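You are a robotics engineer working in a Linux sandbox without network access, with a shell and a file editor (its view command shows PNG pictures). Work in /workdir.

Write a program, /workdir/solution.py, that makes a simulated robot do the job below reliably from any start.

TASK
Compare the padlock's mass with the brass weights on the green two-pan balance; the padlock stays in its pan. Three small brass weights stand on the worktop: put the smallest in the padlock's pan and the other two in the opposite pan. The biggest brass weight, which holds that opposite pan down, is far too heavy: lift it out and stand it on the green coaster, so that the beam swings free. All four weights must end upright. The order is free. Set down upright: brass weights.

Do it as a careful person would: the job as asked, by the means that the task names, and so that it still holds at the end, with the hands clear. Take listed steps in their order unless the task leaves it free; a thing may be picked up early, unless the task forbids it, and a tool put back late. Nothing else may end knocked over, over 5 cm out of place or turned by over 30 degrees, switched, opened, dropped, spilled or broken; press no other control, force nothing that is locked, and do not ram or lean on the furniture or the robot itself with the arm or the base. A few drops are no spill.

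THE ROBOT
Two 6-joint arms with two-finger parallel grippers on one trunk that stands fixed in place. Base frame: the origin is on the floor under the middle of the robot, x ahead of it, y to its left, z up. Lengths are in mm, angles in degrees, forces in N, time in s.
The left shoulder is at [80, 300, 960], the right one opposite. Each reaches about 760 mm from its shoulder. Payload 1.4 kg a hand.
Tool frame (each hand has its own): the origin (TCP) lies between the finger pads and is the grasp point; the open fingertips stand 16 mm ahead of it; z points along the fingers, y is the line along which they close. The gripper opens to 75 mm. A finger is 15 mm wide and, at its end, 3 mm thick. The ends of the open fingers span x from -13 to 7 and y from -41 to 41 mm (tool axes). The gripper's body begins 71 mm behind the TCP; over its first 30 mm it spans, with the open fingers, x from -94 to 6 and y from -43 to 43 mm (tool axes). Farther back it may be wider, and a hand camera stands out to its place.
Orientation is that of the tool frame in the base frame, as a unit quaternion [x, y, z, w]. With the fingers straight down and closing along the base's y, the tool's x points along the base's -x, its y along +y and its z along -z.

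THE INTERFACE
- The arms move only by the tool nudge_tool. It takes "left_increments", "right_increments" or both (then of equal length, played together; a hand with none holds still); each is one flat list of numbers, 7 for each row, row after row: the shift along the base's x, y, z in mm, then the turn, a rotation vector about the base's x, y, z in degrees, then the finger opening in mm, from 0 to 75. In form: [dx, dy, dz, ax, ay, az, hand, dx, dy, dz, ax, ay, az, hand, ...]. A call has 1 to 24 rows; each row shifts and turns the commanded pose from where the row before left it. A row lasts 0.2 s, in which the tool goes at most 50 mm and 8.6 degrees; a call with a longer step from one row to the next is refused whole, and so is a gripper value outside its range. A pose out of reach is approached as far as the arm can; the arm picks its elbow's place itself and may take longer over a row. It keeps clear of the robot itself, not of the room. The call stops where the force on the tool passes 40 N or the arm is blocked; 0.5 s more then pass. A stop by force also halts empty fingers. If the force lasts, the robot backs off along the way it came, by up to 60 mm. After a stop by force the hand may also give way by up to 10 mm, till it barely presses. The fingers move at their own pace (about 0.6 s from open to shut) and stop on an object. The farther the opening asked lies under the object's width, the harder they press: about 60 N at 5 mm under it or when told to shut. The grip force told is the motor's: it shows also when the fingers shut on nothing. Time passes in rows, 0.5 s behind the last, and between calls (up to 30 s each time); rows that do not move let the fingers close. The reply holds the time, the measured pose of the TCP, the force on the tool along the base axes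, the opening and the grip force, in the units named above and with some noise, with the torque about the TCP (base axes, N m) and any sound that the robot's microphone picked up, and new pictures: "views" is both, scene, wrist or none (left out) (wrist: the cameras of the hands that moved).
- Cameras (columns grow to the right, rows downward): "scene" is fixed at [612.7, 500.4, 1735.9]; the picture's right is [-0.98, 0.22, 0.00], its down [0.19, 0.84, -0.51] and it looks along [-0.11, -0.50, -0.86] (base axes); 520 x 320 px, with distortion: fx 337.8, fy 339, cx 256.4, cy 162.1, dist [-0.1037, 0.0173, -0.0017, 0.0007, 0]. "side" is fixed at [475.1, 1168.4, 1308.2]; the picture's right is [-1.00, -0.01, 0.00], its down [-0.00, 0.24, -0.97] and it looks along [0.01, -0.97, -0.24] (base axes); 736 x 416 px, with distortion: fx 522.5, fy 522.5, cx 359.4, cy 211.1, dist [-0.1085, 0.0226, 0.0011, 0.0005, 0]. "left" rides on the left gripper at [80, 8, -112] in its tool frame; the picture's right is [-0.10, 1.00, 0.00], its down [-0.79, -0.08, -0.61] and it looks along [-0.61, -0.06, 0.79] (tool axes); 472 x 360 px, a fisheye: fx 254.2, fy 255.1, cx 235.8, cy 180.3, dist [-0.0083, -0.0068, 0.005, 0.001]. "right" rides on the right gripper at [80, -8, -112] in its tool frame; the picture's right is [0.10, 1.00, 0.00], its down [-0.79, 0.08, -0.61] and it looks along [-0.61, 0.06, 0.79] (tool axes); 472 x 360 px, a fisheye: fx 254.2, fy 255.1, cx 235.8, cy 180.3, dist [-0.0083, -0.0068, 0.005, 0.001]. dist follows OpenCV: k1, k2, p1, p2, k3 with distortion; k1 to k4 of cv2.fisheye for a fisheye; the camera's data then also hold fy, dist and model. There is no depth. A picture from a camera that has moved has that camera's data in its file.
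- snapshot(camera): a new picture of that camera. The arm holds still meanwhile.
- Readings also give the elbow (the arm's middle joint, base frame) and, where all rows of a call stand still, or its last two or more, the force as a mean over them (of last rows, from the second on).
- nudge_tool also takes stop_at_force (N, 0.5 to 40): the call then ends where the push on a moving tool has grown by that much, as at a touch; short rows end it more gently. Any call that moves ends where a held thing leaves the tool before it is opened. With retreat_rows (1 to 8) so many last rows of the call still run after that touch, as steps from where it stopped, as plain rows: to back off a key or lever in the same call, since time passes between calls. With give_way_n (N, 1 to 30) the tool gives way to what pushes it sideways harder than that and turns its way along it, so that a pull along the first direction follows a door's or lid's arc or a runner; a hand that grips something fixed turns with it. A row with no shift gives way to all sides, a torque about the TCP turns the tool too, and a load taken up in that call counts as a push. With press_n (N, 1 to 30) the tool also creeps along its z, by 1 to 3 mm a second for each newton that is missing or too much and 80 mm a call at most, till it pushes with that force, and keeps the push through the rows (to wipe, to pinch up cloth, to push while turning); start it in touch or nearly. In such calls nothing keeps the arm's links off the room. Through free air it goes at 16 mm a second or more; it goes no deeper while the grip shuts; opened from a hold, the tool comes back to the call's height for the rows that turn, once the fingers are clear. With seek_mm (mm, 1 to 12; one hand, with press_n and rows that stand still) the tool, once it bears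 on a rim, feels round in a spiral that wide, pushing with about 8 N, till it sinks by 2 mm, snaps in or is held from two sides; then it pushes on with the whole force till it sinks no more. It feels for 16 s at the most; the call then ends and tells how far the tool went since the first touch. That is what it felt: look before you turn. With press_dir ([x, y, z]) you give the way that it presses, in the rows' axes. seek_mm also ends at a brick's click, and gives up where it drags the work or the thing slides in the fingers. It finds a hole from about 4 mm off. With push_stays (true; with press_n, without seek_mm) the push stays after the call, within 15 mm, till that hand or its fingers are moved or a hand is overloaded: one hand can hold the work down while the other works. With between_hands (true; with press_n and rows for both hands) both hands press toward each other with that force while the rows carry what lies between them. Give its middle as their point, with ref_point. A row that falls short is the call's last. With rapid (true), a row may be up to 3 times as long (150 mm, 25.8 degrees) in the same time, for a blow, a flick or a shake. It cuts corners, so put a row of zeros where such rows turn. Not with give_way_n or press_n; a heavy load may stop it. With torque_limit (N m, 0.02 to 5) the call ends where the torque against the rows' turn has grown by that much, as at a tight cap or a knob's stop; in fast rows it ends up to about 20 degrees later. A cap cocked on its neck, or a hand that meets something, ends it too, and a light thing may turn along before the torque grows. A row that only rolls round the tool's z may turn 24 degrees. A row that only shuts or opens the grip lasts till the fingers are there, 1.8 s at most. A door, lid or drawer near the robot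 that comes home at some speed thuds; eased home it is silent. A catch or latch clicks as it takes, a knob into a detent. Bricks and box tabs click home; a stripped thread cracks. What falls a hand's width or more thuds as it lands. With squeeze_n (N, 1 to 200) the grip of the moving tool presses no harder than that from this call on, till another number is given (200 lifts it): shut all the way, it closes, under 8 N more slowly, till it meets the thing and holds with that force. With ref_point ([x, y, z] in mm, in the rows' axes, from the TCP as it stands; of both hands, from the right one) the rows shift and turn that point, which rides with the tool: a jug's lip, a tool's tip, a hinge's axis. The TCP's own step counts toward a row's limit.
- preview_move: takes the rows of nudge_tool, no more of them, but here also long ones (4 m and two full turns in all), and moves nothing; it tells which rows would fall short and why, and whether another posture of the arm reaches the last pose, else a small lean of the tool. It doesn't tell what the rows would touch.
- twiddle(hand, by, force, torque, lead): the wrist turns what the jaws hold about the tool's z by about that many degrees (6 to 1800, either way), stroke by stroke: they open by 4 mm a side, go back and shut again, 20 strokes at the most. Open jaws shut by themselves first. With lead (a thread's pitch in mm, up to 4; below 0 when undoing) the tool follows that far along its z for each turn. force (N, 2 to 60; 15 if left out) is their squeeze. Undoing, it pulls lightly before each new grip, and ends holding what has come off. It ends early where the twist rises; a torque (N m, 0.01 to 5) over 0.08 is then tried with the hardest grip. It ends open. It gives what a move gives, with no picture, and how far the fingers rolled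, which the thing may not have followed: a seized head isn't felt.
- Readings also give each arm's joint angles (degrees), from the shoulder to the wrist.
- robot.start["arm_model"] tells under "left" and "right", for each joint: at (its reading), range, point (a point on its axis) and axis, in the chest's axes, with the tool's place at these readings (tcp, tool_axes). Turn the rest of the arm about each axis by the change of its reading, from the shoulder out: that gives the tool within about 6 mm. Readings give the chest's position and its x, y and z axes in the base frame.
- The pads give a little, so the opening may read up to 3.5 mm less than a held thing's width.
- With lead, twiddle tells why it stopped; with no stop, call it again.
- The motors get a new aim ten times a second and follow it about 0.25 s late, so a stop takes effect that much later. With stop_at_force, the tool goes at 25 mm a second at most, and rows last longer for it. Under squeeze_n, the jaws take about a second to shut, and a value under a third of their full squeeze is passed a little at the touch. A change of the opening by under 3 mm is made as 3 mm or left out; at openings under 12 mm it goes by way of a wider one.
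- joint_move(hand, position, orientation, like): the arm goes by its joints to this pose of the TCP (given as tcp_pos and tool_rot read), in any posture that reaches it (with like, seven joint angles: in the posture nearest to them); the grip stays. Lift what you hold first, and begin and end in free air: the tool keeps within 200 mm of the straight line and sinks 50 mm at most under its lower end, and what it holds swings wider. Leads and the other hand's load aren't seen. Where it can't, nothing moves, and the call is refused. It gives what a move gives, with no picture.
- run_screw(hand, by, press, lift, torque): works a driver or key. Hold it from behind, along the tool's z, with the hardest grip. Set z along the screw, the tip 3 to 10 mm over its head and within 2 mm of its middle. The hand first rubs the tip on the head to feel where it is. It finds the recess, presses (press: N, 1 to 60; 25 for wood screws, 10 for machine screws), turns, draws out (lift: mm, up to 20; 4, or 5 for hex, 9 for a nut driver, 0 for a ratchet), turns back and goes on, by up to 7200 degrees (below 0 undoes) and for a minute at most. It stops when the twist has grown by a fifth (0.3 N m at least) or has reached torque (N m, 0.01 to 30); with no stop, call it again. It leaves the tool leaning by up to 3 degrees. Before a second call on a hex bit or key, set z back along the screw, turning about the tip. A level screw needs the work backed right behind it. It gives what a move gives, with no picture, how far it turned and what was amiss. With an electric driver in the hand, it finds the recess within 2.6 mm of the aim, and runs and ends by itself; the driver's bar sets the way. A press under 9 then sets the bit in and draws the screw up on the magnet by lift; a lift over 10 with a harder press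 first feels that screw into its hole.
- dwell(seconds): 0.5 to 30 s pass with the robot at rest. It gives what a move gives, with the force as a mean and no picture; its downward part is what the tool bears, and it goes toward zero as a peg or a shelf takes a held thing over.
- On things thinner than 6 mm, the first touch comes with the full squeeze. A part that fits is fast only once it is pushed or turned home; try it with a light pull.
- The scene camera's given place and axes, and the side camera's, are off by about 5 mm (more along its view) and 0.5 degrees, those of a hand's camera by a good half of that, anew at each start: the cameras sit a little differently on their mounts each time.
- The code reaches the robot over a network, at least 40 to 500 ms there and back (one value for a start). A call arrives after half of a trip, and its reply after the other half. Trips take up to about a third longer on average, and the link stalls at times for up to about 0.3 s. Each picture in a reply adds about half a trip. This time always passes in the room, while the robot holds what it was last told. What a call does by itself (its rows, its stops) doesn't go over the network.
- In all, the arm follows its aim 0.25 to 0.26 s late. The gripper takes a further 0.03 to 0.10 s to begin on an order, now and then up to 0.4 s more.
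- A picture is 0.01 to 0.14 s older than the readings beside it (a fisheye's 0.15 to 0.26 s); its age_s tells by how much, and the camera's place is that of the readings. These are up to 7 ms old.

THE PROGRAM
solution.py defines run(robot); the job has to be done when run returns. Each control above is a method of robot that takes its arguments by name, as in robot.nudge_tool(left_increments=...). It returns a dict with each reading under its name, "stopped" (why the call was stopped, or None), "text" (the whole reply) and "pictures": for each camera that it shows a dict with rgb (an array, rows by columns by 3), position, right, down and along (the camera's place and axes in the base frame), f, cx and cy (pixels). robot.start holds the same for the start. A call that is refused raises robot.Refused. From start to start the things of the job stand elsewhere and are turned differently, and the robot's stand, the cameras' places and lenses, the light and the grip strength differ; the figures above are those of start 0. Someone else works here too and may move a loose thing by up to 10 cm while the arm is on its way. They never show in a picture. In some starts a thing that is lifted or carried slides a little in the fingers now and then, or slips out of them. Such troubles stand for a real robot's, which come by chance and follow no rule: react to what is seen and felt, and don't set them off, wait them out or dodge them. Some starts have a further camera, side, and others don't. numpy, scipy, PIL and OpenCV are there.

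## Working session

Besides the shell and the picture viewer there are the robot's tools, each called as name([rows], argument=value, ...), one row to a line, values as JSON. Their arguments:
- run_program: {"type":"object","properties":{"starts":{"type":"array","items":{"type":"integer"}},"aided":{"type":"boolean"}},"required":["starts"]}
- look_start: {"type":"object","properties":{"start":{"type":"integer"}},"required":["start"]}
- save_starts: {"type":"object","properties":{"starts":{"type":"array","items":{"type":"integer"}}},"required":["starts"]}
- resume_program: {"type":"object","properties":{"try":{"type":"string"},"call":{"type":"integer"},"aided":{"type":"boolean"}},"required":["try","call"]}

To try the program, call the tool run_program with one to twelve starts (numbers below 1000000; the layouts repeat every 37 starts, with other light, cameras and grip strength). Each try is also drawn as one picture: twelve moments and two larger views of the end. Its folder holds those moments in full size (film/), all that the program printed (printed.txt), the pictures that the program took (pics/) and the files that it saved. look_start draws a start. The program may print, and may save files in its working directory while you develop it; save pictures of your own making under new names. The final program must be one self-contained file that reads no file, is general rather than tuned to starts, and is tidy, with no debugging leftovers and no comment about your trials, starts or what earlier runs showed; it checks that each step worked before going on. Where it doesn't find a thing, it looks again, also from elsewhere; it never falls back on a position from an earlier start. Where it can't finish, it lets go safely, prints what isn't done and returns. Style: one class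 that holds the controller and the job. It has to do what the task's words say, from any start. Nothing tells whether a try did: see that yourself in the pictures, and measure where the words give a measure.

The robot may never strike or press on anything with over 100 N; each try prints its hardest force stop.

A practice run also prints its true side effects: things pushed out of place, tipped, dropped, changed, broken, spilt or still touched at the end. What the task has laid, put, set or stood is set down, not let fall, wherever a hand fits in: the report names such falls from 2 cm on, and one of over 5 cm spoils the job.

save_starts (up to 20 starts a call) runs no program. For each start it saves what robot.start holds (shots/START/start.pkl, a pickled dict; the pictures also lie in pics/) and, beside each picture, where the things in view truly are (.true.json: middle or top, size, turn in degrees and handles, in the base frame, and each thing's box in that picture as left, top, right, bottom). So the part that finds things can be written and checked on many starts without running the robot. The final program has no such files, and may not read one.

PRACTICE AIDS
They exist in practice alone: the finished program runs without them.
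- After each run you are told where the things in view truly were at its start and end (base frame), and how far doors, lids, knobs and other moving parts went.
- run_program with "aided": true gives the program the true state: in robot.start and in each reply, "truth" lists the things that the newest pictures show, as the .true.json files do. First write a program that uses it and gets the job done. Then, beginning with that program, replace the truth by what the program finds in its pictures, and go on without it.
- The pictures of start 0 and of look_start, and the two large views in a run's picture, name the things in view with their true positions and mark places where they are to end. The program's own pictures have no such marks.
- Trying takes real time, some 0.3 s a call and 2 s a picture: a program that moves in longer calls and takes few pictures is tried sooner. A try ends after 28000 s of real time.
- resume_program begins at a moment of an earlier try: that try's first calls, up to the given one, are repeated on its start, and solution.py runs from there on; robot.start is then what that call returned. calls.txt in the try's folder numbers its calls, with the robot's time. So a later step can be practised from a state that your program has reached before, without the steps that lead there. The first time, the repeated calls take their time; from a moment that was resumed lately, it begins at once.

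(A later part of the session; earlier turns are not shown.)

```bash
cd /workdir && sed -n 420,860p src.py
```

```text
                return True
        return False

    def glance(self, hand):
        """A picture from a hand at rest."""
        self.send(hand, [np.zeros(6)], views="wrist")
        return self.new_view(self.reading["pictures"][hand.name], hand)

    def look(self, hand, swinging=False):
        """A picture from a hand that is high enough to see the balance, registered on that."""
        view = self.glance(hand)
        if self.balance is None:
            self.find_balance(view)
        view.registered = self.balance is not None and self.register(view, swinging)
        if view.registered and not self.anchored:  # the first hand to see it is taken to be where it is read
            self.anchored = True
            self.balance[:2] -= hand.shift[:2]
            self.correct(view, np.r_[-hand.shift[:2], 0, 0, 0, 0])
        return view

    def scan_worktop(self, view):
        """Note the weights on the worktop, told apart by their size, and the coaster."""
        pans = [PAN + self.pan(name) for name in PANS]
        others = [piece for weight in self.weights if weight.on in PANS or self.lies(weight)
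                  for piece in self.solid(weight, size=weight.size + 6)]
        view = self.masked(view, 1 - self.cover(view, pans + others))
        self.find_coaster(view)
        sightings = {}
        for blob in self.blobs(view.brass * view.free > .5, 15)[:12]:
            for weight, good, state in self.explain(view, blob):
                if good > sightings.get(weight.grams, [.6])[0]:
                    sightings[weight.grams] = good, weight, state
        for good, weight, state in sightings.values():
            rivals = [other for other in self.weights if other.grams not in sightings
                      and other.on == state["on"] and np.linalg.norm(other.place - state["place"]) < 14]
            if weight.on in (None, "worktop", "coaster") and (good > .8 or not rivals):
                for other in rivals:
                    other.on = None
                vars(weight).update(state)

    def explain(self, view, blob):
        """The weight, if any, that best explains a brass patch, with how well and in what state."""
        middle = self.on_plane(view, blob.mean(0), WORKTOP + 10)[0]
        size = np.sqrt(len(blob)) * np.linalg.norm(middle - self.viewpoint(view)) / view.focal[0]
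        middle = self.on_plane(view, blob.mean(0), WORKTOP + .47 * size)[0]
        local = (middle - np.r_[self.balance[:2], 0]) @ turn(self.balance[2] * UP)
        if not (9 < size < 60 and FRONT_EDGE - 20 < middle[0] < 820) or (abs(local[:2]) < [44, 140]).all():
            return []
        on_coaster = self.coaster is not None and np.linalg.norm(middle[:2] - self.coaster) < COASTER_RADIUS
        support = "coaster" if on_coaster else "worktop"
        foot = np.r_[middle[:2], self.level(support)]
        found = self.fit(view, lambda x: [moved(weight_solid(size + x[2]), foot + [*x[:2], 0])],
                         FIXED, [15, 15, size / 4], view.brass, (4, 3, 2, 1.5, 1.5))
        weight = min(self.weights, key=lambda w: abs(np.log(abs(size + found.x[2]) / w.size)))
        options, good = [], found.good * found.shown
        if abs((size + found.x[2]) / weight.size - 1) < .11:
            options.append((weight, good, dict(on=support, place=foot[:2] + found.x[:2], lean=0)))
        for weight in self.weights:
            if weight.goal and weight.on is None and good < .85 and .7 < size / weight.size < 1.3:
                likeness, state = self.fit_rest([(view, blob)], weight, support)
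                options.append((weight, likeness - .1, state))
        return sorted(options, key=lambda option: option[1])[-1:]

    def fit_rest(self, sights, weight, support):
        """The way of resting that best gives a weight its patch in each view, and how well."""
        best = -np.inf, None
        for lean, bearing in RESTS:
            state, scores = dict(on=support, lean=lean, bearing=bearing, fell=True), []
            height = np.vstack(self.solid(weight, place=np.zeros(2), **state)[:1]).mean(0)[2]
            for view, blob in sights:
                state["place"] = self.on_plane(view, blob.mean(0), height)[0, :2]
                scores.append(self.likeness(view, self.solid(weight, **state), blob))
            if np.mean(scores) > best[0]:
                best = np.mean(scores), state
        return best

    def likeness(self, view, solid, blob):
        """How well a solid's silhouette matches a brass patch, given the patch's middle and area."""
        pieces = [self.project(view, piece) for piece in solid]
        middle, zoom = pieces[0].mean(0), 44 / np.ptp(np.vstack(pieces), axis=0).max()
        canvas = np.zeros((80, 80), np.uint8)
        for piece in pieces:
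            cv2.fillConvexPoly(canvas, cv2.convexHull(((piece - middle) * zoom + 40).round().astype(np.int32)), 1)
        inside = np.argwhere(canvas)[:, ::-1]
        scale = np.sqrt(len(blob) / len(inside))
        spots = (np.indices(canvas.shape).T - inside.mean(0)) * scale + blob.mean(0)
        wrong = (self.sample(view.brass, spots) > .5) != canvas
        return 1 - wrong.sum() / len(inside) - max(0, abs(np.log(scale * zoom)) - .12)

    def patch_near(self, view, point, size):
        """The view with its brass patch of about this size that is nearest to point, if there is one."""
        scale, options = view.focal[0] / np.linalg.norm(point - self.viewpoint(view)), []
        for blob in self.blobs(view.brass * view.free > .5, .4 * (size * scale) ** 2):
            miss = np.linalg.norm(blob.mean(0) - self.project(view, point)) / scale
            if miss < 45 and len(blob) < 2 * (size * scale) ** 2:
                options.append((miss, blob))
        return [(view, blob) for _, blob in sorted(options, key=lambda option: option[0])[:1]]

    def find_coaster(self, view):
        base = self.cover(view, self.balance_solids(self.balance)[0])
        for blob in self.blobs(view.green * view.free * (1 - base) > .5, 250)[:3]:
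            points = self.on_plane(view, blob[::3], self.level("coaster"))
            middle, radius = cv2.minEnclosingCircle(points[:, :2].astype(np.float32))
            if not .7 < radius / COASTER_RADIUS < 1.4:
                continue
            disc = lathe((COASTER_RADIUS, 0), (COASTER_RADIUS, COASTER_HEIGHT)) + [*middle, WORKTOP]
            found = self.fit(view, lambda x: [[disc + x]], FIXED, [20, 20, 3], view.green, (10, 7, 4, 3, 2))
            if found.good > .45:
                self.coaster = middle + found.x[:2]
                return True
        return False

    def find_in_pan(self, view, weight, name):
        """Search the free part of a pan's floor for a standing weight."""
        middle, room = self.pan(name), PAN_FLOOR + 6 - weight.size / 2
        steps = np.arange(-room, room, 1.5)
        shifts = grid(steps, steps, [0])
        taken = self.obstacles(weight)
        taken = taken[(taken[:, 2] > middle[2] + 1) & (taken[:, 2] < middle[2] + PAN_DEPTH)]
        gaps = KDTree(taken[:, :2]).query((middle + shifts)[:, :2])[0]
        shifts = shifts[(np.linalg.norm(shifts, axis=1) < room) & (gaps > weight.size / 2 - 4)]
        if not len(shifts):
            return False
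        shift, _ = self.search(view, [moved(weight_solid(weight.size), middle)], view.brass, shifts, loose=.7)
        found = self.fit(view, lambda x: [moved(weight_solid(weight.size), middle + shift + x)],
                         FIXED, [4, 4, 1], view.brass, (3, 2, 1.5), loose=.6)
        if found.good < .62 - weight.size / 220:
            return False
        vars(weight).update(on=name, place=(middle + shift + found.x)[:2], lean=0, fell=False)
        return True

    def find_padlock(self, view, name):
        """Search inside a pan's rim for the padlock, lying flat and turned any way."""
        inside = cv2.erode(self.cover(view, [PAN_RIM + self.pan(name)]), np.ones((9, 9)))
        view = self.masked(view, inside)
        steps = np.arange(-28, 28.1, 2)
        tries = [(*self.search(view, [moved(PADLOCK, self.pan(name), turn(yaw * UP))], view.brass,
                               grid(steps, steps, [0]), loose=1), yaw)
                 for yaw in np.radians(range(0, 360, 10))]
        shift, score, yaw = max(tries, key=lambda t: t[1])
        if score > .55:
            self.padlock = Record(on=name, place=(self.pan(name) + shift)[:2], yaw=yaw)

    def brassiness(self, view, solid):
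        """By how much more a solid's part of the picture is brass than its surroundings."""
        inside = self.cover(view, solid, 0) * view.free
        around = (self.cover(view, solid, 5) - self.cover(view, solid, 1)) * view.free
        return (view.brass * (inside / (inside.sum() + 1) - around / (around.sum() + 1))).sum()

    def track(self, view, weight, slack=8.):
        """Measure a weight near its noted place: whether it stands there, or None if that is hidden.

        The known height of its support tells the hand's height, which may be off by slack.
        """
        eye, foot, loose, enough = self.viewpoint(view), self.foot(weight), .3, .45
        solid = self.solid(weight)
        if weight.on in PANS:
            middle, loose, enough = self.pan(weight.on), .6, .33
            wall = self.cover(view, [PAN + middle])
            if eye[2] > middle[2] + PAN_DEPTH:
                wall = wall * (1 - self.cover(view, [PAN_RIM + middle], margin=0))
                wall = wall * self.cover(view, [PAN[PAN @ (foot - eye) < 0] + middle])
            view = self.masked(view, 1 - wall)
        for other in self.weights:
            if other.on == weight.on and np.linalg.norm(self.foot(other) - eye) < np.linalg.norm(foot - eye):
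                view = self.masked(view, 1 - self.cover(view, self.solid(other)))
        pixels = self.trace(view, [solid], self.outline(view, [solid]))[1]
        if eye[2] < WORKTOP + 4 or self.sample(view.free, pixels).mean() < .4:
            return None
        shift, _ = self.search(view, [solid], view.brass, self.across(view, foot, 9, .75), loose)
        found = self.fit(view, lambda x: [moved(solid, shift + x)], FIXED, [6, 6, 6], view.brass,
                         (3, 3, 2, 1.5), loose)
        shift = shift + found.x
        good = max(found.good, self.brassiness(view, moved(solid, shift)) - .25)
        if good < enough or abs(shift[2]) > slack or np.linalg.norm(shift) > slack + 10:
            return False
        self.correct(view, np.r_[-shift[2] * UP, 0, 0, 0])
        weight.place = weight.place + shift[:2]
        return True

    def measure_hold(self, view):
        """Measure how the held weight sits between the fingers."""
        hand = view.hand
        foot, axes = hand.hold
        solid = weight_solid(hand.held.size)
        own = Record(**{**vars(view), "free": np.ones_like(view.free)})

        def model(x, shift):
            return [moved(moved(solid, foot + x[:3], turn([0, x[3], 0]) @ axes), view.origin + shift, view.axes)]

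        steps = np.arange(-12, 12.1, .5)
        shifts = np.outer(steps, view.axes @ axes[:, 2])
        shift, _ = self.search(own, model(np.zeros(4), 0), view.brass, shifts, .4)
        found = self.fit(own, lambda x: model(x, shift), FIXED, [3, 1, 3, .06], view.brass, (4, 3, 2, 1.5), .5)
        if found.good > .4:
            hand.hold = foot + found.x[:3] + shift @ view.axes, turn([0, found.x[3], 0]) @ axes

    # ------------------------------------------------------------------ the arms

    def read_pose(self, hand):
        return (np.array(self.reading[hand.name + "_tcp_pos"], float),
                Rotation.from_quat(self.reading[hand.name + "_tool_rot"]).as_matrix())

    def pose(self, hand):
        tcp, axes = self.read_pose(hand)
        return tcp + hand.shift, axes @ hand.skew

    def forward(self, hand, angles):
        """The tool's pose as read at these joint angles, and its Jacobian (turns at 200 mm)."""
        arm = self.robot.start["arm_model"][hand.name]
        axes, origin = np.eye(3), np.array(self.robot.start["chest position"], float)
        points, directions = [], []
        for joint, angle in zip(JOINTS, angles):
            point, axis = np.array(arm["point"][joint]), np.array(arm["axis"][joint])
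            points.append(axes @ point + origin)
            directions.append(axes @ axis)
            swing = turn(axis * (angle - np.radians(arm["at"][joint])))
            origin, axes = origin + axes @ (point - swing @ point), axes @ swing
        tcp, directions = axes @ arm["tcp"] + origin, np.array(directions)
        jacobian = np.c_[np.cross(directions, tcp - points), 200 * directions].T
        return tcp, axes @ np.array(arm["tool_axes"]).T, jacobian

    def inverse(self, hand, tcp, axes, angles):
        """Joint angles near the given ones at which this pose is read, or None."""
        for _ in range(16):
            now, now_axes, jacobian = self.forward(hand, angles)
            error = np.r_[tcp - now, 200 * turn_vector(axes @ now_axes.T)]
            if np.linalg.norm(error) < .03:
                return angles
            step = np.linalg.solve(jacobian.T @ jacobian + 4 * np.eye(6), jacobian.T @ error)
            angles = angles + step * min(1, .5 / abs(step).max())
        return None

    def angles(self, hand):
        read = np.radians(self.reading[hand.name + "_joint angles"])[JOINTS]
        exact = self.inverse(hand, *self.read_pose(hand), read)
        return read if exact is None else exact

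    def reaches(self, hand, tcp, axes):
        """Whether the arm reaches a pose with some stretch and joint range to spare."""
        arm = self.robot.start["arm_model"][hand.name]
        low, high = np.radians(arm["range"])[JOINTS].T
        tcp = tcp - hand.shift + 8 * unit(tcp - self.shoulder(hand))
        angles = self.inverse(hand, tcp, axes @ hand.skew.T, np.radians(arm["at"])[JOINTS])
        return angles is not None and bool(((angles > low + .06) & (angles < high - .06)).all())

    def shoulder(self, hand):
        start = self.robot.start
        return np.add(start["chest position"], start["arm_model"][hand.name]["point"][0])

    def radial(self, hand, point):
        return np.degrees(np.arctan2(*(point - self.shoulder(hand))[1::-1]))

    def send(self, hand, steps, **options):
        """Play rows of shifts and turns (radians); make sure that nothing was hit or lost.

        An arm that sags under the big weight may be called blocked; glide deals with that.
        """
        rows = [float(v) for step in steps for v in (*step[:3], *np.degrees(step[3:]), hand.opening)]
        self.reading = self.robot.nudge_tool(**{hand.name + "_increments": rows}, **options)
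        weight, stopped = hand.held, self.reading["stopped"]
        hand.command = hand.command + np.sum(steps, axis=0)[:3]
        if stopped:  # the command isn't known again until the hand has travelled freely
            hand.command = np.full(3, np.nan)
        if weight and self.reading[hand.name + "_width"] < weight.size / 4:
            hand.held, hand.burden = None, 0.
            vars(weight).update(on=None, place=self.pose(hand)[0][:2], fell=True)
            raise RuntimeError(f"the {weight.grams} g weight slipped out")
        if stopped and not ("blocked" in stopped and weight and weight.grams == 500):
            raise RuntimeError(f"the {hand.name} arm was {stopped}")

    def eases_off(self, hand):
        """An empty hand far behind its command presses on something: ease that, and say so."""
        strain = hand.command - self.read_pose(hand)[0]
        pressing = not hand.held and np.linalg.norm(strain) > 19
        if pressing:
            excess = strain - 9 * unit(strain)
            self.send(hand, [np.r_[-excess / 3, 0, 0, 0]] * 3 + [np.zeros(6)])
        return pressing

    def set_fingers(self, hand, opening, squeeze=200):
        hand.opening = float(opening)
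        self.send(hand, np.zeros((2, 6)), squeeze_n=squeeze)

    def aim(self, hand, angles, lag, burden):
        """The pose to command for these joint angles, with burden newtons hanging on the tool."""
        sag = self.forward(hand, angles)[2][2] * burden / STIFFNESS
        return self.forward(hand, angles + lag + sag)[:2]

    def glide(self, hand, route, speed, bearing=True, lead=4.):
        """Eased straight moves through the poses of a route, in one call.

        Each joint's aim leads by its play and its sag.  The first leg takes up or gives off the load.
        """
        burden = hand.held.grams * .00981 if hand.held and bearing else 0.
        poses = [self.read_pose(hand)] * 2 + [(tcp - hand.shift, axes @ hand.skew.T) for tcp, axes in route]
        legs = [(*a, b[0] - a[0], turn_vector(b[1] @ a[1].T)) for a, b in zip(poses, poses[1:])]
        counts = np.array([1.5 * max(np.linalg.norm(shift) / speed, np.linalg.norm(swing) / .1, .01)
                           for _, _, shift, swing in legs])
        counts[0] = 1.2 * abs(burden - hand.burden)
        counts = np.ceil(counts * min(1, (23 - len(legs)) / max(counts.sum(), 1))).astype(int)
        first = angles = self.angles(hand)
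        lag, steps, borne = hand.lag, [], hand.burden
        aim = self.aim(hand, angles, lag, borne)
        for (start, start_axes, shift, swing), count in zip(legs, counts):
            for share in (1 - np.cos(np.linspace(0, np.pi, count + 1)[1:])) / 2:
                ahead = self.inverse(hand, start + share * shift, turn(share * swing) @ start_axes, angles)
                if ahead is None:
                    raise RuntimeError(f"a pose is out of the {hand.name} arm's reach")
                lag, angles = np.clip(lag + lead * (ahead - angles), -PLAY, PLAY), ahead
                before, aim = aim, self.aim(hand, angles, lag, borne + share * (burden - borne))
                steps.append(np.r_[aim[0] - before[0], turn_vector(aim[1] @ before[1].T)])
            borne = burden
        hand.parked, hand.lag, hand.burden = False, lag, burden
        self.send(hand, steps + [np.zeros(6)] * 2)
        if self.reading["stopped"]:  # the command has lost its lead: the arm sinks, or a support takes the load
            self.send(hand, np.zeros((4, 6)))
            give = (self.forward(hand, angles)[2][2] ** 2 / STIFFNESS).sum()
            hand.burden = np.clip((poses[-1][0] - self.read_pose(hand)[0])[2] / give, 0, burden)
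            return False
        got = self.angles(hand)
        rest = np.clip(lag + angles - got, -PLAY, PLAY)
        dragged = (abs(got - first) > np.radians(.15)) & ((got - first) * lag > 0)
        hand.lag = np.where(dragged, np.sign(lag) * np.maximum(abs(lag), abs(rest)), rest)
        return True

    def move(self, hand, tcp, axes, speed=25.):
        """Go straight to a pose, at speed mm a row at the most."""
        for tolerance, lead in ((7, 4), (11, .7), (15, .7)):
            halted = not self.glide(hand, [(tcp, axes)], speed, lead=lead)
            if halted or np.linalg.norm(self.pose(hand)[0] - tcp) < tolerance:
                return
            if self.eases_off(hand):
                break
        raise RuntimeError(f"the {hand.name} hand doesn't get where it is sent")

    def trim(self, hand, tcp, tolerance):
        """Take out a small position error, mostly by the wrist and by joints that need not reverse.

        Returns False if something is in the way.
        """
        for _ in range(4):
            error = tcp - self.pose(hand)[0]
            if np.linalg.norm(error) < tolerance:
                break
            error = error * min(1, 6 / np.linalg.norm(error))
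            full = self.forward(hand, self.angles(hand))[2]
            jacobian, ease = full[:3], np.array([1, .36, .36, 4, 4, 0])
            change = ease * (jacobian.T @ np.linalg.solve(jacobian * ease @ jacobian.T, error))
            ease = ease * np.where(change * hand.lag < 0, .25, 1)
            change = ease * (jacobian.T @ np.linalg.solve(jacobian * ease @ jacobian.T + 100 * np.eye(3), error))
            lag = np.clip(hand.lag, -FINE_PLAY, FINE_PLAY)
            hand.lag = np.clip(lag + change, -FINE_PLAY, FINE_PLAY)
            step = full @ (change + hand.lag - lag) / [2, 2, 2, 400, 400, 400]
            self.send(hand, [step, step, np.zeros(6)])
            if self.eases_off(hand):
                return False
        return True

    # ------------------------------------------------------------------ planning

    @staticmethod
    def load(hand):
        return moved(weight_solid(hand.held.size), *hand.hold) if hand.held else []

    def obstacles(self, without=None):
        """Points on everything near the work, but for one weight."""
        if self.balance is None:
            return np.zeros((1, 3))
        frame = np.vstack([grid(np.linspace(-44, 44, 9), np.linspace(-140, 140, 25), [27]),
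                           grid([-20, 20], [-8, 8], [40, 55, 70]),
                           grid([0, 20], np.linspace(-24, 24, 7), np.linspace(75, 135, 7))])
        clouds = moved([frame], np.r_[self.balance[:2], WORKTOP], turn(self.balance[2] * UP))
        pan = lathe((PAN_RADIUS, PAN_DEPTH), (58, 4), (PAN_FLOOR, -6), count=60)
        clouds += [pan + self.pan(name) for name in PANS]
        if self.padlock:
            box = grid(np.linspace(-20, 20, 8), np.linspace(-31, 31, 11), [2, 8, 15])
            clouds += moved([box], self.foot(self.padlock), turn(self.padlock.yaw * UP))
        for weight in self.weights:
            if weight is not without and weight.on not in (None, "hand"):
                rings = np.array([(.5, .1), (.5, .45), (.5, .76), (.3, 1.03), (.2, 1.16)]) * weight.size
                clouds += moved([lathe(*rings, count=14)], *self.frame(weight))
        return np.vstack(clouds)

    @staticmethod
    def envelope(hand, width, load=()):
        """The faces of a hand's convex pieces and the corners of its camera, in the tool frame."""
        camera = ball(16) + [85, 8 * hand.side, -118]
        stalk = grid([0, 85], [-5, 5], [-124, -114]) + [0, 6 * hand.side, 0]
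        fingers = finger_solid(width, backs=(-9, -29, -61, -96))
        pieces = fingers + [HAND_BODY, camera, stalk] + [piece[::4] for piece in load]
        faces = [np.unique(ConvexHull(piece).equations.round(3), axis=0) for piece in pieces]
        return Record(faces=np.vstack(faces), firsts=np.cumsum([0] + [len(f) for f in faces[:-1]]), camera=camera)

    @staticmethod
    def clearance(envelope, obstacles, poses, too_little=-np.inf):
        """The least room that a hand has in these poses; below zero it collides."""
        room = 40.
        for tcp, axes in poses:
            if room < too_little:
                break
            local = (obstacles - tcp) @ axes
            local = local[(abs(local - [0, 0, -70]) < [135, 100, 140]).all(1)]
            if len(local):
                beyond = local @ envelope.faces[:, :3].T + envelope.faces[:, 3]
                room = min(room, np.maximum.reduceat(beyond, envelope.firsts, axis=1).min())
            camera = envelope.camera @ axes.T + tcp
            room = min(room, np.maximum(camera[:, 2] - WORKTOP, FRONT_EDGE - 10 - camera[:, 0]).min() - 4)
        return room

    def grip_pose(self, weight, foot, stance, height=0.):
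        """The pose with the fingertips' lowest corner low on a weight's body or knob, or up the ramp."""
        axes, ahead = tool_axes(stance.tilt, stance.azimuth), heading(stance.azimuth)
        beyond = .25 * (weight.size - 13) - max(0, 40 - stance.tilt) / 6
        above = .82 * weight.size if stance.by_knob else (.3 + weight.lean / 700) * weight.size - 2
        corner = foot + above * UP + beyond * ahead
        return corner - axes @ [5.5, 0, 15.7] + self.ramp(stance, height), axes

    def screened(self, weight, foot, azimuth):
        """Whether another weight hides foot from a hand that comes along azimuth."""
        others = [other for other in self.weights if other is not weight and other.on == "worktop"]
        offsets = [(self.foot(other) - foot) @ turn(np.radians(azimuth) * UP) for other in others]
        return any(-150 < ahead < 0 and abs(aside) < 18 and up == 0 for ahead, aside, up in offsets)

    def stances(self, hand, weight, foot, tilts, gap, rise=0., by_knob=False):
        """For each tilt, the best way to hold a weight at foot, with its merit: mainly the room."""
        obstacles, best = self.obstacles(weight), {}
        empty = self.envelope(hand, weight.size + gap)
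        radial = self.radial(hand, foot)
        for tilt in tilts:
            straight = Record(tilt=tilt, azimuth=radial, slope=0, by_knob=by_knob)
            tcp, axes = self.grip_pose(weight, foot, straight)
            if not self.reaches(hand, tcp + rise * UP, axes):
                continue
            body = moved(weight_solid(weight.size)[:1], (foot + 6 * UP - tcp) @ axes, axes.T)
            loaded, to_beat = self.envelope(hand, weight.size, body), -10
            for aside, slope in product(ASIDES, (.5, 1.2)):
                stance = Record(tilt=tilt, azimuth=radial + aside, slope=slope, by_knob=by_knob)
                cost = abs(aside) / 18 + slope / 2 + 3 * self.screened(weight, foot, stance.azimuth) + by_knob
                if self.lies(weight) and weight.lean < 180:
                    cost += (abs((stance.azimuth - weight.bearing + 90) % 180 - 90) / 9) ** 2
```

```bash
cd /workdir && sed -n 860,1400p src.py
```

```text
                    cost += (abs((stance.azimuth - weight.bearing + 90) % 180 - 90) / 9) ** 2
                if 12 - cost <= to_beat:
                    continue
                ramp = [self.grip_pose(weight, foot, stance, height) for height in (0, 10, 22, 38, 58, 80)]
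                room = self.clearance(empty, obstacles, ramp, to_beat + cost)
                if room - cost <= to_beat:
                    continue
                stance.merit = min(room, 12, self.clearance(loaded, obstacles, ramp[1:4])) - cost
                extremes = [ramp[-1][0], ramp[0][0] + rise * UP, ramp[3][0] + rise * UP]
                if stance.merit > to_beat and all(self.reaches(hand, point, ramp[0][1]) for point in extremes):
                    best[tilt], to_beat = stance, stance.merit
        return best

    def spots(self, hand, weight, support):
        """Places to stand a weight on a support, each with a cost."""
        if support == "coaster":
            return [(0, np.r_[self.coaster, self.level(support)])]
        if support == "worktop":  # where both hands reach; to be righted, where this one reaches best
            places = grid([FRONT_EDGE + 47, FRONT_EDGE + 77], range(-325, 326, 25), [WORKTOP])
            costs = ((places[:, 1] - 270 * hand.side * (weight.lean > 0)) / 90) ** 2
            others = [other.place for other in self.weights if other.on == "worktop"]
            others += [self.coaster + [0, aside] for aside in (-30, 30)]
            costs += [max(0, 11 - np.linalg.norm(others - place[:2], axis=1).min() / 10) for place in places]
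            return [(costs[k], places[k]) for k in np.argsort(costs)[:3]]
        radius = min(27, PAN_FLOOR - 8 - weight.size / 2)
        leave_room = sum(w.goal == support for w in self.undone()) > 1
        bearings = (75, 285, 100, 260) if leave_room else (180, 215, 145, 250, 110, 290, 70)
        facing = -15 * PANS[support]
        return [(k / 4, self.pan(support) + radius * heading(facing + bearing * PANS[support]))
                for k, bearing in enumerate(bearings)]

    def plan_grip(self, hand, weight, tilts):
        """For each tilt, the best grip; where room is very short a small weight may be taken by its knob."""
        best = -np.inf, {}
        for by_knob in (False, True):
            grips = self.stances(hand, weight, self.foot(weight), tilts, GRIP_GAP, self.rise(weight), by_knob)
            merit = max((grip.merit for grip in grips.values()), default=-np.inf)
            if merit > best[0]:
                best = merit, grips
            if merit > 3 or weight.lean or weight.grams == 500:
                break
        return best[1]

    def plan_setting(self, hand, weight, support, tilts):
        """For each tilt, the best stance and spot at which a hand can stand a weight on a support."""
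        best = {}
        for cost, foot in self.spots(hand, weight, support):
            open_tilts = [tilt for tilt in tilts if tilt not in best or best[tilt].merit < 9 - cost]
            for tilt, stance in self.stances(hand, weight, foot, open_tilts, RELEASE_GAP).items():
                stance.merit, stance.place, stance.on = stance.merit - cost, foot[:2], support
                if tilt not in best or stance.merit > best[tilt].merit:
                    best[tilt] = stance
        return best

    def plan(self, weight):
        """The hand, grip and support for a weight's next trip, by way of the worktop if need be."""
        tilts, options = range(40, 81, 4), []
        for hand in self.hands:
            grips = self.plan_grip(hand, weight, tilts)
            for support, detour in ((weight.goal, 0), ("worktop", 7)):
                if not grips or any(option[0] > 10 - detour for option in options):
                    continue
                if support == "worktop" and hand.side * self.goal_side(weight) > 0:
                    continue
                settings = self.plan_setting(hand, weight, support, tilts)
                for grip, setting in product(grips.values(), settings.values()):
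                    lean = abs(setting.tilt - grip.tilt)
                    if lean <= 12:
                        merit = min(grip.merit, setting.merit) + (grip.merit + setting.merit - 24) / 5
                        blind = max(0, grip.tilt - 56) / 4 * (weight.on not in PANS)
                        stale = sum(abs(tilt - grip.tilt) < 6 for tilt in weight.tried)
                        merit -= detour + blind + stale + lean / 8 + grip.tilt / 100
                        options.append((merit, hand, grip, support))
        if not options:
            raise RuntimeError(f"neither hand reaches the {weight.grams} g weight and its place")
        return max(options, key=lambda option: option[0])[1:]

    def plan_righting(self, weight):
        """The hand and grip that can turn a fallen weight farthest toward upright."""
        options = []
        for hand in self.hands:
            for grip in self.plan_grip(hand, weight, range(*TILT_RANGE, 4)).values():
                upright = grip.tilt + weight.lean * np.sign(heading(grip.azimuth) @ heading(weight.bearing))
                lean = abs((upright - self.nearest_tilt(upright) + 180) % 360 - 180)
                blind = max(0, grip.tilt - 56) / 4
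                stale = sum(abs(tilt - grip.tilt) < 6 for tilt in weight.tried)
                merit = grip.merit - blind - stale - np.clip(lean, 24, 44) / 2 - max(0, lean - 100) / 4
                options.append((merit, hand, grip, "worktop"))
        if not options:
            raise RuntimeError(f"neither hand can pick up the fallen {weight.grams} g weight")
        return max(options, key=lambda option: option[0])[1:]

    @staticmethod
    def nearest_tilt(tilt):
        return np.clip((tilt + 130) % 360 - 130, *TILT_RANGE)

    def goal_side(self, weight):
        return PANS.get(weight.goal) or np.sign(self.coaster[1])

    def rise(self, weight):
        """How far a weight has to go straight up; a pan follows it to its upper stop."""
        follows = PAN_LEVEL + PAN_TRAVEL - self.level(weight.on) if weight.on in PANS else 0
        return 6 + follows

    def drawn_back(self, hand, tcp):
        """A point clear of the balance but still over the worktop, on the way from tcp to the shoulder."""
        ahead = (tcp - self.shoulder(hand)) * [1, 1, 0]
        return tcp - ahead * max(0, tcp[0] - FRONT_EDGE - 32) / ahead[0]

    @staticmethod
    def ramp(stance, height, place=None):
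        """The offset at height up a stance's ramp; a load to or from place stays over the worktop."""
        slope = stance.slope if place is None else np.clip((place[0] - FRONT_EDGE - 30) / RAMP[0], 0, stance.slope)
        return height * (UP - slope * heading(stance.azimuth))

    def travel(self, hand, tcp, axes):
        """Go to a pose, drawing back from the balance on the way where that is needed."""
        start = self.pose(hand)
        height = max(start[0][2], tcp[2])
        backs = []
        for point, frame in (start, (tcp, axes)):
            backs.append((np.r_[self.drawn_back(hand, point)[:2], height], frame))
        envelope = self.envelope(hand, max(hand.opening, self.reading[hand.name + "_width"]), self.load(hand))
        obstacles, best = self.obstacles(), None
        for stops in ([], backs[:1], backs[1:], backs):
            route = [start, *stops, (tcp, axes)]
            poses = [(a + share * (b - a), turn(share * turn_vector(b_axes @ a_axes.T)) @ a_axes)
                     for (a, a_axes), (b, b_axes) in zip(route, route[1:]) for share in np.linspace(.1, 1, 10)]
            room = min(self.clearance(envelope, obstacles, poses), 25) - 2 * len(stops)
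            if (best is None or room > best[0]) and all(self.reaches(hand, *pose) for pose in poses[4:-1:5]):
                best = room, route
        if best is None:
            raise RuntimeError(f"the {hand.name} hand has no way to its next pose")
        for pose in best[1][1:]:
            self.move(hand, *pose, speed=20 if hand.held else 30)
        if not hand.held:
            hand.command = self.aim(hand, self.angles(hand), hand.lag, 0)[0]

    # ------------------------------------------------------------------ the job

    def park(self, hand):
        if not hand.parked:
            self.travel(hand, np.array([370., 350 * hand.side, 1050]), tool_axes(35, 8 * hand.side))
            hand.parked = True

    def take_turn(self, hand):
        for other in self.hands:
            if other is not hand:
                self.park(other)

    def missing(self, weights):
        """What is still to be found in order to move these weights safely."""
        names = [name for name in ("balance", "coaster", "padlock") if getattr(self, name) is None]
        return names + [f"{weight.grams} g weight" for weight in self.weights
                        if weight.on is None and (weight in weights or weight.grams == 500)]

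    def look_from(self, hand, lookout):
        """Take a registered picture from a lookout, or from as near to it as the arm reaches."""
        x, y, z, tilt, azimuth = lookout
        tcp, axes = np.array([x, y * hand.side, z], float), tool_axes(tilt, azimuth * hand.side)
        lower = (tcp - step * np.array([1, 0, 1]) for step in range(0, 50, 8))
        self.travel(hand, next((point for point in lower if self.reaches(hand, point, axes)), tcp), axes)
        hand.registered = False
        return self.look(hand, swinging=tilt > 40)

    def survey(self, weights):
        """Look over the worktop with both hands, and from further places while something is missing."""
        for lookouts in LOOKOUTS:
            for hand in self.hands:
                self.take_turn(hand)
                views = [self.look_from(hand, lookout) for lookout in lookouts]
                for view in views:
                    if view.registered:
                        hand.surveyed = True
                        self.scan_worktop(view)
                if views[0].registered:
                    self.scan_pan(views[0], hand.name + " pan")
                first = lookouts is LOOKOUTS[0] and hand is self.hands[0]
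                if not self.missing(self.weights if first else weights) and all(h.surveyed for h in self.hands):
                    return
            if not any(hand.registered for hand in self.hands):
                self.balance = self.padlock = None
        raise RuntimeError("not found: " + ", ".join(self.missing(weights) or ["the balance from both hands"]))

    def scan_pan(self, view, name):
        """Seek in a pan what may be there: at first, the big weight if it is down, else the padlock."""
        if self.padlock is None and self.level(name) > PAN_LEVEL:
            self.find_padlock(view, name)
        for weight in self.weights:
            if weight.place is None:
                near = self.level(name) < PAN_LEVEL
            else:
                near = np.linalg.norm(weight.place - self.pan(name)[:2]) < 2 * PAN_RADIUS
            if weight.on is None and weight.aloft and near:
                self.find_in_pan(view, weight, name)

    def examine(self, weight):
        """Tell from two close views how a weight that fell has come to rest."""
        foot = self.foot(weight)
        hand = min(self.hands, key=lambda h: np.linalg.norm(foot - self.shoulder(h)))
        self.take_turn(hand)
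        self.set_fingers(hand, 75)
        sights = []
        for aside, height in ((-28, 80), (28, 110)):
            axes = tool_axes(40, self.radial(hand, foot) + aside)
            self.travel(hand, self.drawn_back(hand, foot + height * UP), axes)
            sights += self.patch_near(self.look(hand), foot + weight.size / 2 * UP, weight.size)
        likeness, state = self.fit_rest(sights, weight, weight.on) if sights else (0, None)
        if likeness < .65:
            weight.on = None
            raise RuntimeError(f"it isn't clear how the {weight.grams} g weight has landed")
        vars(weight).update(state, fell=False)

    def sight(self, hand, weight, high):
        """Look at the weight to be picked up; if it is gone from its place, see where it went."""
        view, noted = self.look(hand) if high else self.glance(hand), weight.place
        unsure = high and weight.on not in PANS and (weight.lean or not view.registered)
        if unsure:
            shifts = grid(range(-14, 15), range(-14, 15), [0])
            weight.place = noted + self.search(view, [self.solid(weight)], view.brass, shifts)[0][:2]
        elif high and weight.on not in PANS:
            self.scan_worktop(view)
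        shifted = weight.on and np.linalg.norm(weight.place - noted) >= 20
        if weight.on and not shifted and self.track(view, weight, 15 if unsure else 8) is not False:
            return
        if not (self.find_in_pan(view, weight, weight.on) if weight.on in PANS else shifted):
            weight.on = None
        raise RuntimeError(f"the {weight.grams} g weight is not where it was")

    def approach(self, hand, weight, stance):
        """Bring the open fingers round a weight, looking at it on the way."""
        self.take_turn(hand)
        self.set_fingers(hand, weight.size + GRIP_GAP)
        self.travel(hand, *self.grip_pose(weight, self.foot(weight), stance, RAMP[0]))
        self.sight(hand, weight, high=True)
        stance = self.plan_grip(hand, weight, [stance.tilt]).get(stance.tilt, stance)
        hand.way_out = stance
        for height in RAMP[1:-1]:
            self.move(hand, *self.grip_pose(weight, self.foot(weight), stance, height), speed=15)
            self.sight(hand, weight, high=False)
        self.move(hand, *self.grip_pose(weight, self.foot(weight), stance, 2), speed=8)
        spare, tolerances = 0., [1, 1, 1.5, 2.5]
        while tolerances:
            tolerance = tolerances.pop(0)
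            self.sight(hand, weight, high=False)
            target = self.grip_pose(weight, self.foot(weight), stance)[0] + spare * UP
            error = (self.pose(hand)[0] - target) @ turn(np.radians(stance.azimuth) * UP)
            if np.linalg.norm(error / [2.5, 2, 1.6]) < tolerance * weight.size ** .5 / 4:
                return
            if tolerances and not self.trim(hand, target, 1.2):  # the fingertips are down on the support
                spare = np.clip(spare + (self.pose(hand)[0] - target)[2], 0, 4)
                tolerances = tolerances[1:] or tolerances
        raise RuntimeError(f"the fingers don't get round the {weight.grams} g weight")

    def lift(self, hand, weight):
        """Grip the weight between the open fingers and take it up and clear of the balance."""
        foot, rise, in_pan = self.foot(weight), self.rise(weight), weight.on in PANS
        self.set_fingers(hand, 0, squeeze=14 + weight.grams / 16)
        least = weight.size * (.6 if hand.way_out.by_knob else 1) - 4.2
        most = 1.3 * weight.size if weight.lean else weight.size + 1.5
        if not least < self.reading[hand.name + "_width"] < most:
            weight.on = None
            self.set_fingers(hand, weight.size + GRIP_GAP)
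            raise RuntimeError(f"the fingers didn't close on the {weight.grams} g weight")
        tcp, axes = self.pose(hand)
        azimuth = hand.way_out.azimuth
        weight.bearing = azimuth + 180 * (heading(azimuth) @ heading(weight.bearing) < 0)
        base, weight_axes = self.frame(weight)
        hand.hold = (base - tcp) @ axes * [1, 0, 1], axes.T @ weight_axes
        hand.held, weight.on, weight.aloft = weight, "hand", True
        raised = tcp + (rise + 4) * UP
        route = [raised, raised + self.ramp(hand.way_out, RAMP[1], foot)]
        route += [self.drawn_back(hand, route[1])] * in_pan
        self.move(hand, raised, axes, speed=5)
        self.glide(hand, [(point, axes) for point in route], speed=18 if in_pan else 12)
        hand.way_out = None

    def withdraw(self, hand, height):
        """Back out along the ramp on which the hand came in."""
        tcp, axes = self.pose(hand)
        stance, hand.way_out = hand.way_out, None
        self.move(hand, tcp + self.ramp(stance, height, tcp if hand.held else None), axes, speed=12)

    def setting_pose(self, hand, stance, height):
        """The pose that brings the held weight's lowest point to its spot, or height up the ramp."""
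        axes, (foot, _) = tool_axes(stance.tilt, stance.azimuth), hand.hold
        lowest = (np.vstack(self.load(hand)) @ axes[2]).min()
        tcp = np.r_[stance.place - (axes @ foot)[:2], self.level(stance.on) - lowest]
        return tcp + self.ramp(stance, height, stance.place), axes

    def choose_setting(self, hand, support):
        """The stance that sets the held weight down most safely and nearly upright."""
        up = hand.hold[1][:, 2]
        upright = self.nearest_tilt(np.degrees(np.arctan2(-up[0], -up[2])))
        tilts = np.unique(np.clip(upright + np.array([0, 4, -4, 8, -8, 12, 16, 20]), *TILT_RANGE))
        settings = self.plan_setting(hand, hand.held, support, tilts)
        if not settings:
            raise RuntimeError(f"the {hand.name} hand can't set the weight on the {support}")
        return max(settings.values(), key=lambda s: s.merit - abs(s.tilt - upright) / 6)

    def put(self, hand, support):
        weight = hand.held
        self.measure_hold(self.look(hand, True) if self.pose(hand)[0][2] > PAN_LEVEL else self.glance(hand))
        stance = self.choose_setting(hand, support)
        for _ in range(4):
            self.travel(hand, *self.setting_pose(hand, stance, RAMP[0]))
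            view, noted = self.look(hand, swinging=support in PANS), stance.place
            self.measure_hold(view)
            if view.registered:
                self.scan_worktop(view)
            stance = self.choose_setting(hand, support)
            if np.linalg.norm(stance.place - noted) < 20 and (view.registered or support not in PANS):
                break
        else:
            raise RuntimeError(f"no clear sight of the {support}")
        hand.way_out = stance
        self.move(hand, *self.setting_pose(hand, stance, RAMP[1]), speed=15)
        self.measure_hold(self.look(hand) if support in PANS else self.glance(hand))
        target, axes = self.setting_pose(hand, stance, 0)
        self.move(hand, target + 11 * UP, axes, speed=10)
        if support in PANS:
            self.trim(hand, target + 10 * UP, 2.5)
        self.lower(hand, target, axes, support)
        tcp, axes = self.pose(hand)
        weight.on, weight.place = support, (tcp + axes @ hand.hold[0])[:2]
        hand.held, hand.burden = None, 0.
        self.set_fingers(hand, max(weight.size, self.reading[hand.name + "_width"]) + RELEASE_GAP)
        self.move(hand, self.pose(hand)[0] + 10 * UP, axes, speed=6)
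        if weight.lean:  # it is left to settle, and is then examined
            weight.fell = True
            return self.withdraw(hand, RAMP[0])
        for height in (RAMP[1], 16, 16):
            hand.way_out = stance
            self.withdraw(hand, height)
            if self.track(self.look(hand, True) if support in PANS else self.glance(hand), weight):
                return
        weight.on = None
        raise RuntimeError(f"the {weight.grams} g weight doesn't stand where it was put")

    def lower(self, hand, target, axes, support):
        """Ease the held weight down until a firm support stops it, or a raised pan gives a little."""
        yields = support in PANS and self.level(support) > PAN_LEVEL - PAN_TRAVEL + 5
        self.glide(hand, [(target + UP, axes)], speed=4)
        if not yields:
            self.glide(hand, [], speed=4, bearing=False)
        behind = 0.
        for _ in range(10):
            height = self.pose(hand)[0][2]
            if behind > 5 or height < target[2] - (2 if yields else 12):
                return
            self.send(hand, [np.r_[-1.5 * UP, 0, 0, 0]] * 2 + [np.zeros(6)])
            behind = max(0, behind + 3 - 1.3 * (height - self.pose(hand)[0][2]))

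    def recover(self):
        """Bring the hands clear after a failed step, standing a held weight on the worktop first."""
        for hand in self.hands:
            if hand.way_out:
                self.withdraw(hand, 70)
            if hand.held:
                self.put(hand, "worktop")

    def let_go(self, hand):
        """The last resort for a weight still held: lower it onto the front of the worktop and open."""
        tcp, axes = self.pose(hand)
        lowest = (np.vstack(self.load(hand)) @ axes[2]).min()
        target = np.r_[self.drawn_back(hand, tcp)[:2], WORKTOP - lowest]
        self.travel(hand, target + 11 * UP, axes)
        self.lower(hand, target, axes, "worktop")
        hand.held.on, hand.held, hand.burden = None, None, 0.
        self.set_fingers(hand, 75)
        self.move(hand, target + RAMP[0] * UP, axes)

    def prepare(self):
        for hand in self.hands:
            tcp, _ = self.pose(hand)
            self.move(hand, np.r_[tcp[:2], WORKTOP + 75], tool_axes(15, 0))
        for name in ("scene", "side"):
            if self.balance is None and name in self.robot.start["pictures"]:
                self.find_balance(self.new_view(self.robot.start["pictures"][name]))

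    def undone(self):
        return [weight for weight in self.weights
                if weight.on is None or weight.on != weight.goal or weight.lean or weight.fell]

    def carry(self, weight):
        """Take a weight to its place, or as far toward it as one hand can."""
        self.recover()
        if self.missing([weight]):
            self.survey([weight])
        opposite, = set(PANS) - {self.padlock.on}
        for each in self.weights:
            each.goal = {500: "coaster", 20: self.padlock.on}.get(each.grams, opposite)
        if weight.fell:
            self.examine(weight)
        if weight.on != weight.goal or weight.lean:
            hand, grip, support = self.plan_righting(weight) if weight.lean else self.plan(weight)
            weight.tried.append(grip.tilt)
            self.approach(hand, weight, grip)
            weight.tried.pop()
            self.lift(hand, weight)
            self.put(hand, support)

    def attempt(self, step, *arguments):
        try:
            step(*arguments)
        except (RuntimeError, self.robot.Refused) as trouble:
            print(f"Trouble: {trouble}.")
            return False
        return True

    def inspect(self):
        """Look over the finished work: a level beam vouches for the pans, else each weight must be seen."""
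        unseen = list(self.weights)
        for hand in self.hands:
            self.take_turn(hand)
            for lookout in LOOKOUTS[0]:
                view = self.look_from(hand, lookout)
                if view.registered:
                    level = abs(self.balance[3]) < PAN_TRAVEL / 2
                    self.scan_worktop(view)
                    unseen = [weight for weight in unseen if weight.on
                              and not (level and weight.on in PANS or self.track(view, weight))]
                if not unseen:
                    return
        for weight in unseen:
            weight.on = None

    def run(self):
        self.attempt(self.prepare)
        while any(weight.turns < 12 for weight in self.undone()):
            weight = min(self.undone(), key=lambda w: w.turns // 4)
            weight.turns += 1
            if self.attempt(self.carry, weight) and not self.undone():
                self.attempt(self.inspect)
        self.attempt(self.recover)
        for hand in self.hands:
            if hand.held:
                self.attempt(self.let_go, hand)
            self.attempt(self.park, hand)
        for weight in self.undone():
            print(f"Not done: the {weight.grams} g weight is not seen standing in its place.")


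def run(robot):
    Weighing(robot).run()
```

```bash
cd /workdir && ls runs | tail -20; cat dev/sub.py; cat dev/hook.py; cat dev/rt.sh; grep -h -o "stopped[^|]*" runs/02[3-9]*/log.txt | sort | uniq -c | sort -rn | head -20
```

```text
022_start68
022_start70
023_start135
023_start147
023_start68
023_start71
023_start87
023_start92
023_start93
023_start96
024_start135
024_start172
024_start59
024_start68
024_start70
024_start96
025_start135
026_start135
027_start135
029_start135
def sub(*pairs,fn='/workdir/src.py'):
    s=open(fn).read()
    for a,b in zip(pairs[::2],pairs[1::2]):
        assert s.count(a)==1,(s.count(a),a)
        s=s.replace(a,b)
    open(fn,'w').write(s)
def method(name,text,fn='/workdir/src.py'):
    import re
    s=open(fn).read()
    m=re.search(r'(    @staticmethod\n)?    def '+name+r'\(.*?\n(?=\n    (def|@static|# ---)|\n\ndef )',s,re.S)
    open(fn,'w').write(s[:m.start()]+text.strip('\n')+'\n'+s[m.end():])


# ---- dev hook
import pickle, copy, sys, time, traceback
def run(robot):
    np.set_printoptions(precision=1, suppress=True, linewidth=200)
    out = open('log.txt', 'w'); looks = []; sends = []; depth = [0]; goods = []
    def log(*a): out.write(' ' * depth[0] + ' '.join(str(x) for x in a).replace('  ', ' ').replace('[ ', '[') + '\n'); out.flush()
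    def tr(s):
        T = {}
        for q in s.reading.get('truth', []) or []:
            if 'size' in q and 'weight' in q['name']: T[q['name'].split()[0]] = (*q['centre'][:2], q['foot_top_z'][0], q['tilt'])
        return ' '.join(f"{k}:{','.join(str(int(x)) for x in v)}" for k, v in T.items())
    def wrap(name, after=None, before=None):
        f = getattr(Weighing, name)
        def g(s, *a, **k):
            if before: log(name, before(s, *a, **k)); depth[0] += 1
            n = len(goods)
            try: r = f(s, *a, **k)
            except Exception as e:
                if before: log('!!', name, repr(e))
                raise
            finally:
                if before: depth[0] -= 1
            if after: log(name, after(s, r, goods[n:], *a, **k))
            return r
        setattr(Weighing, name, g)
    f0 = Weighing.fit
    def fit(s, *a, **k):
        r = f0(s, *a, **k); goods.append(round(float(r.good), 2)); return r
    Weighing.fit = fit
    s0 = Weighing.send; N = [0]
    def send(s, hand, steps, **o):
        N[0] += 1
        try: s0(s, hand, steps, **o)
        finally:
            r = s.reading; sends.append((N[0], hand.name, np.array(steps), {k: v for k, v in r.items() if k not in ('pictures', 'truth')}, hand.held and hand.held.grams, hand.burden, hand.lag.copy(), sys._getframe(1).f_code.co_name))
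            if o.get('views'): looks.append((N[0], hand.name, r, copy.deepcopy({k: v for k, v in vars(s).items() if k not in ('robot', 'reading')})))
            else: log(f"#{N[0]} {r['t']:.0f}s", sys._getframe(1).f_code.co_name, hand.name[0], len(steps), s.pose(hand)[0], 'w', r[hand.name + '_width'], 'f', np.array(r[hand.name + '_force']).round(), r['stopped'] or '', r['text'].partition('sound')[2][:60])
    Weighing.send = send
    st = lambda x: x and f"t{x.tilt:.0f} az{x.azimuth:.0f} sl{x.slope}{'K'*x.by_knob} m{x.merit:.1f}"
    W = lambda s: ' '.join(f"{w.grams}:{w.on}{w.place if w.on else ''}" for w in s.weights)
    wrap('glance', lambda s, r, g, h: f"#{N[0]} {h.name[0]} T {tr(s)}")
    wrap('look', lambda s, r, g, h, *a, **k: f"#{N[0]} {h.name[0]} {r.registered} {max(g or [0])}/{len(g)} sh{h.shift} sk{np.degrees(turn_vector(h.skew))} sw{s.balance[3] if s.balance is not None else 0:.1f}")
    wrap('scan_worktop', lambda s, r, g, v: f"{g} {W(s)} c{s.coaster}")
    wrap('track', lambda s, r, g, v, w, *a: f"{r} {g} {w.grams} {w.place} shz{v.hand.shift[2]:.1f}")
    wrap('find_in_pan', lambda s, r, g, v, w, n: f"{r} {g} {w.grams} {w.place}")
    wrap('measure_hold', lambda s, r, g, v: f"{g} {v.hand.hold[0]} up{np.degrees(np.arctan2(-v.hand.hold[1][0,2],-v.hand.hold[1][2,2])):.1f}")
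    wrap('plan', lambda s, r, g, w: f"{w.grams} {r[0].name} {st(r[1])} {r[2]} bal{s.balance}")
    wrap('choose_setting', lambda s, r, g, *a: f"{st(r)} {r.place}")
    wrap('approach', None, lambda s, h, w, x: f"{h.name} {w.grams}")
    wrap('lift', None, lambda s, h, w: f"{h.name} {w.grams}")
    wrap('inspect', None, lambda s: '')
    wrap('examine', lambda s, r, g, w: f"{g[-12:]} {w.place} lean{w.lean} b{w.bearing}", lambda s, w: w.grams)
    wrap('plan_righting', lambda s, r, g, w: f"{w.grams} {r[0].name} {st(r[1])}")
    e0 = Weighing.eases_off
    def eo(s, h):
        d = h.command - s.read_pose(h)[0]; r = e0(s, h)
        if r: log('EASED', d)
        return r
    Weighing.eases_off = eo
    wrap('put', None, lambda s, h, x: f"{h.name} {x}")
    wrap('lower', None, lambda s, h, t, *a: f"{t}")
    wrap('survey', None, lambda s, w: w[0].grams)
    wrap('trim', None, lambda s, h, t, *a: f"{t}")
    wrap('move', None, lambda s, h, t, *a, **k: f"{t}")
    try: globals().get('experiment', Weighing.run)(Weighing(robot))
    except Exception: log(traceback.format_exc()); raise
    finally: pickle.dump((robot.start, looks), open('log.pkl', 'wb')); pickle.dump((robot.start['arm_model'], robot.start['chest position'], sends), open('sends.pkl', 'wb'))
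# rt.sh RUN : step summary with the truth
awk '/glance #/{g=$0} /^ *examine \[|^ *plan|^ *!! (approach|lift|put|examine|survey)|EASED|^ *lower|^lift/{t=g; sub(/.*glance /,"",t); sub(/ [lr] T /," ",t); sub(/ 500:.*/,"",t); s=$0; sub(/ bal\[.*/,"",s); print NR, s, " |", t}' /workdir/runs/$1/log.txt | sed 's/RuntimeError//; s/  */ /g' | cut -c1-215
      2 stopped in row 9 (right hand): the held thing left the tool; the commanded pose is now the measured one 
      2 stopped in row 7 (right hand): the held thing left the tool; the commanded pose is now the measured one')
      2 stopped in row 7 (right hand): the held thing left the tool; the commanded pose is now the measured one 
      1 stopped in row 8 (right hand): the held thing left the tool; the commanded pose is now the measured one 
      1 stopped in row 6 (left hand): the held thing left the tool; the commanded pose is now the measured one 
      1 stopped in row 5 (right hand): the held thing left the tool; the commanded pose is now the measured one 
      1 stopped in row 21 (right hand): the arm was blocked; the commanded pose is now the measured one 
```

```bash
cd /workdir && cat runs/029_start135/printed.txt | head -40; sh dev/rt.sh runs/029_start135 2>&1 | head -60
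```

```text
Trouble: the right arm was stopped in row 7 (right hand): the held thing left the tool; the commanded pose is now the measured one.
Trouble: the 100 g weight slipped out.
Trouble: a pose is out of the left arm's reach.
Trouble: a pose is out of the left arm's reach.
Trouble: a pose is out of the left arm's reach.
Trouble: a pose is out of the left arm's reach.
Trouble: a pose is out of the left arm's reach.
Trouble: a pose is out of the left arm's reach.
Trouble: a pose is out of the left arm's reach.
Trouble: a pose is out of the left arm's reach.
Trouble: a pose is out of the left arm's reach.
Trouble: a pose is out of the left arm's reach.
Trouble: a pose is out of the left arm's reach.
Trouble: a pose is out of the left arm's reach.
Trouble: a pose is out of the left arm's reach.
Trouble: a pose is out of the left arm's reach.
Trouble: a pose is out of the left arm's reach.
Trouble: a pose is out of the left arm's reach.
Trouble: a pose is out of the left arm's reach.
Trouble: a pose is out of the left arm's reach.
Trouble: a pose is out of the left arm's reach.
Trouble: a pose is out of the left arm's reach.
Trouble: a pose is out of the left arm's reach.
Trouble: a pose is out of the left arm's reach.
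Not done: the 100 g weight is not seen standing in its place.
Not done: the 50 g weight is not seen standing in its place.
awk: fatal: cannot open file `/workdir/runs/runs/029_start135/log.txt' for reading: No such file or directory
```

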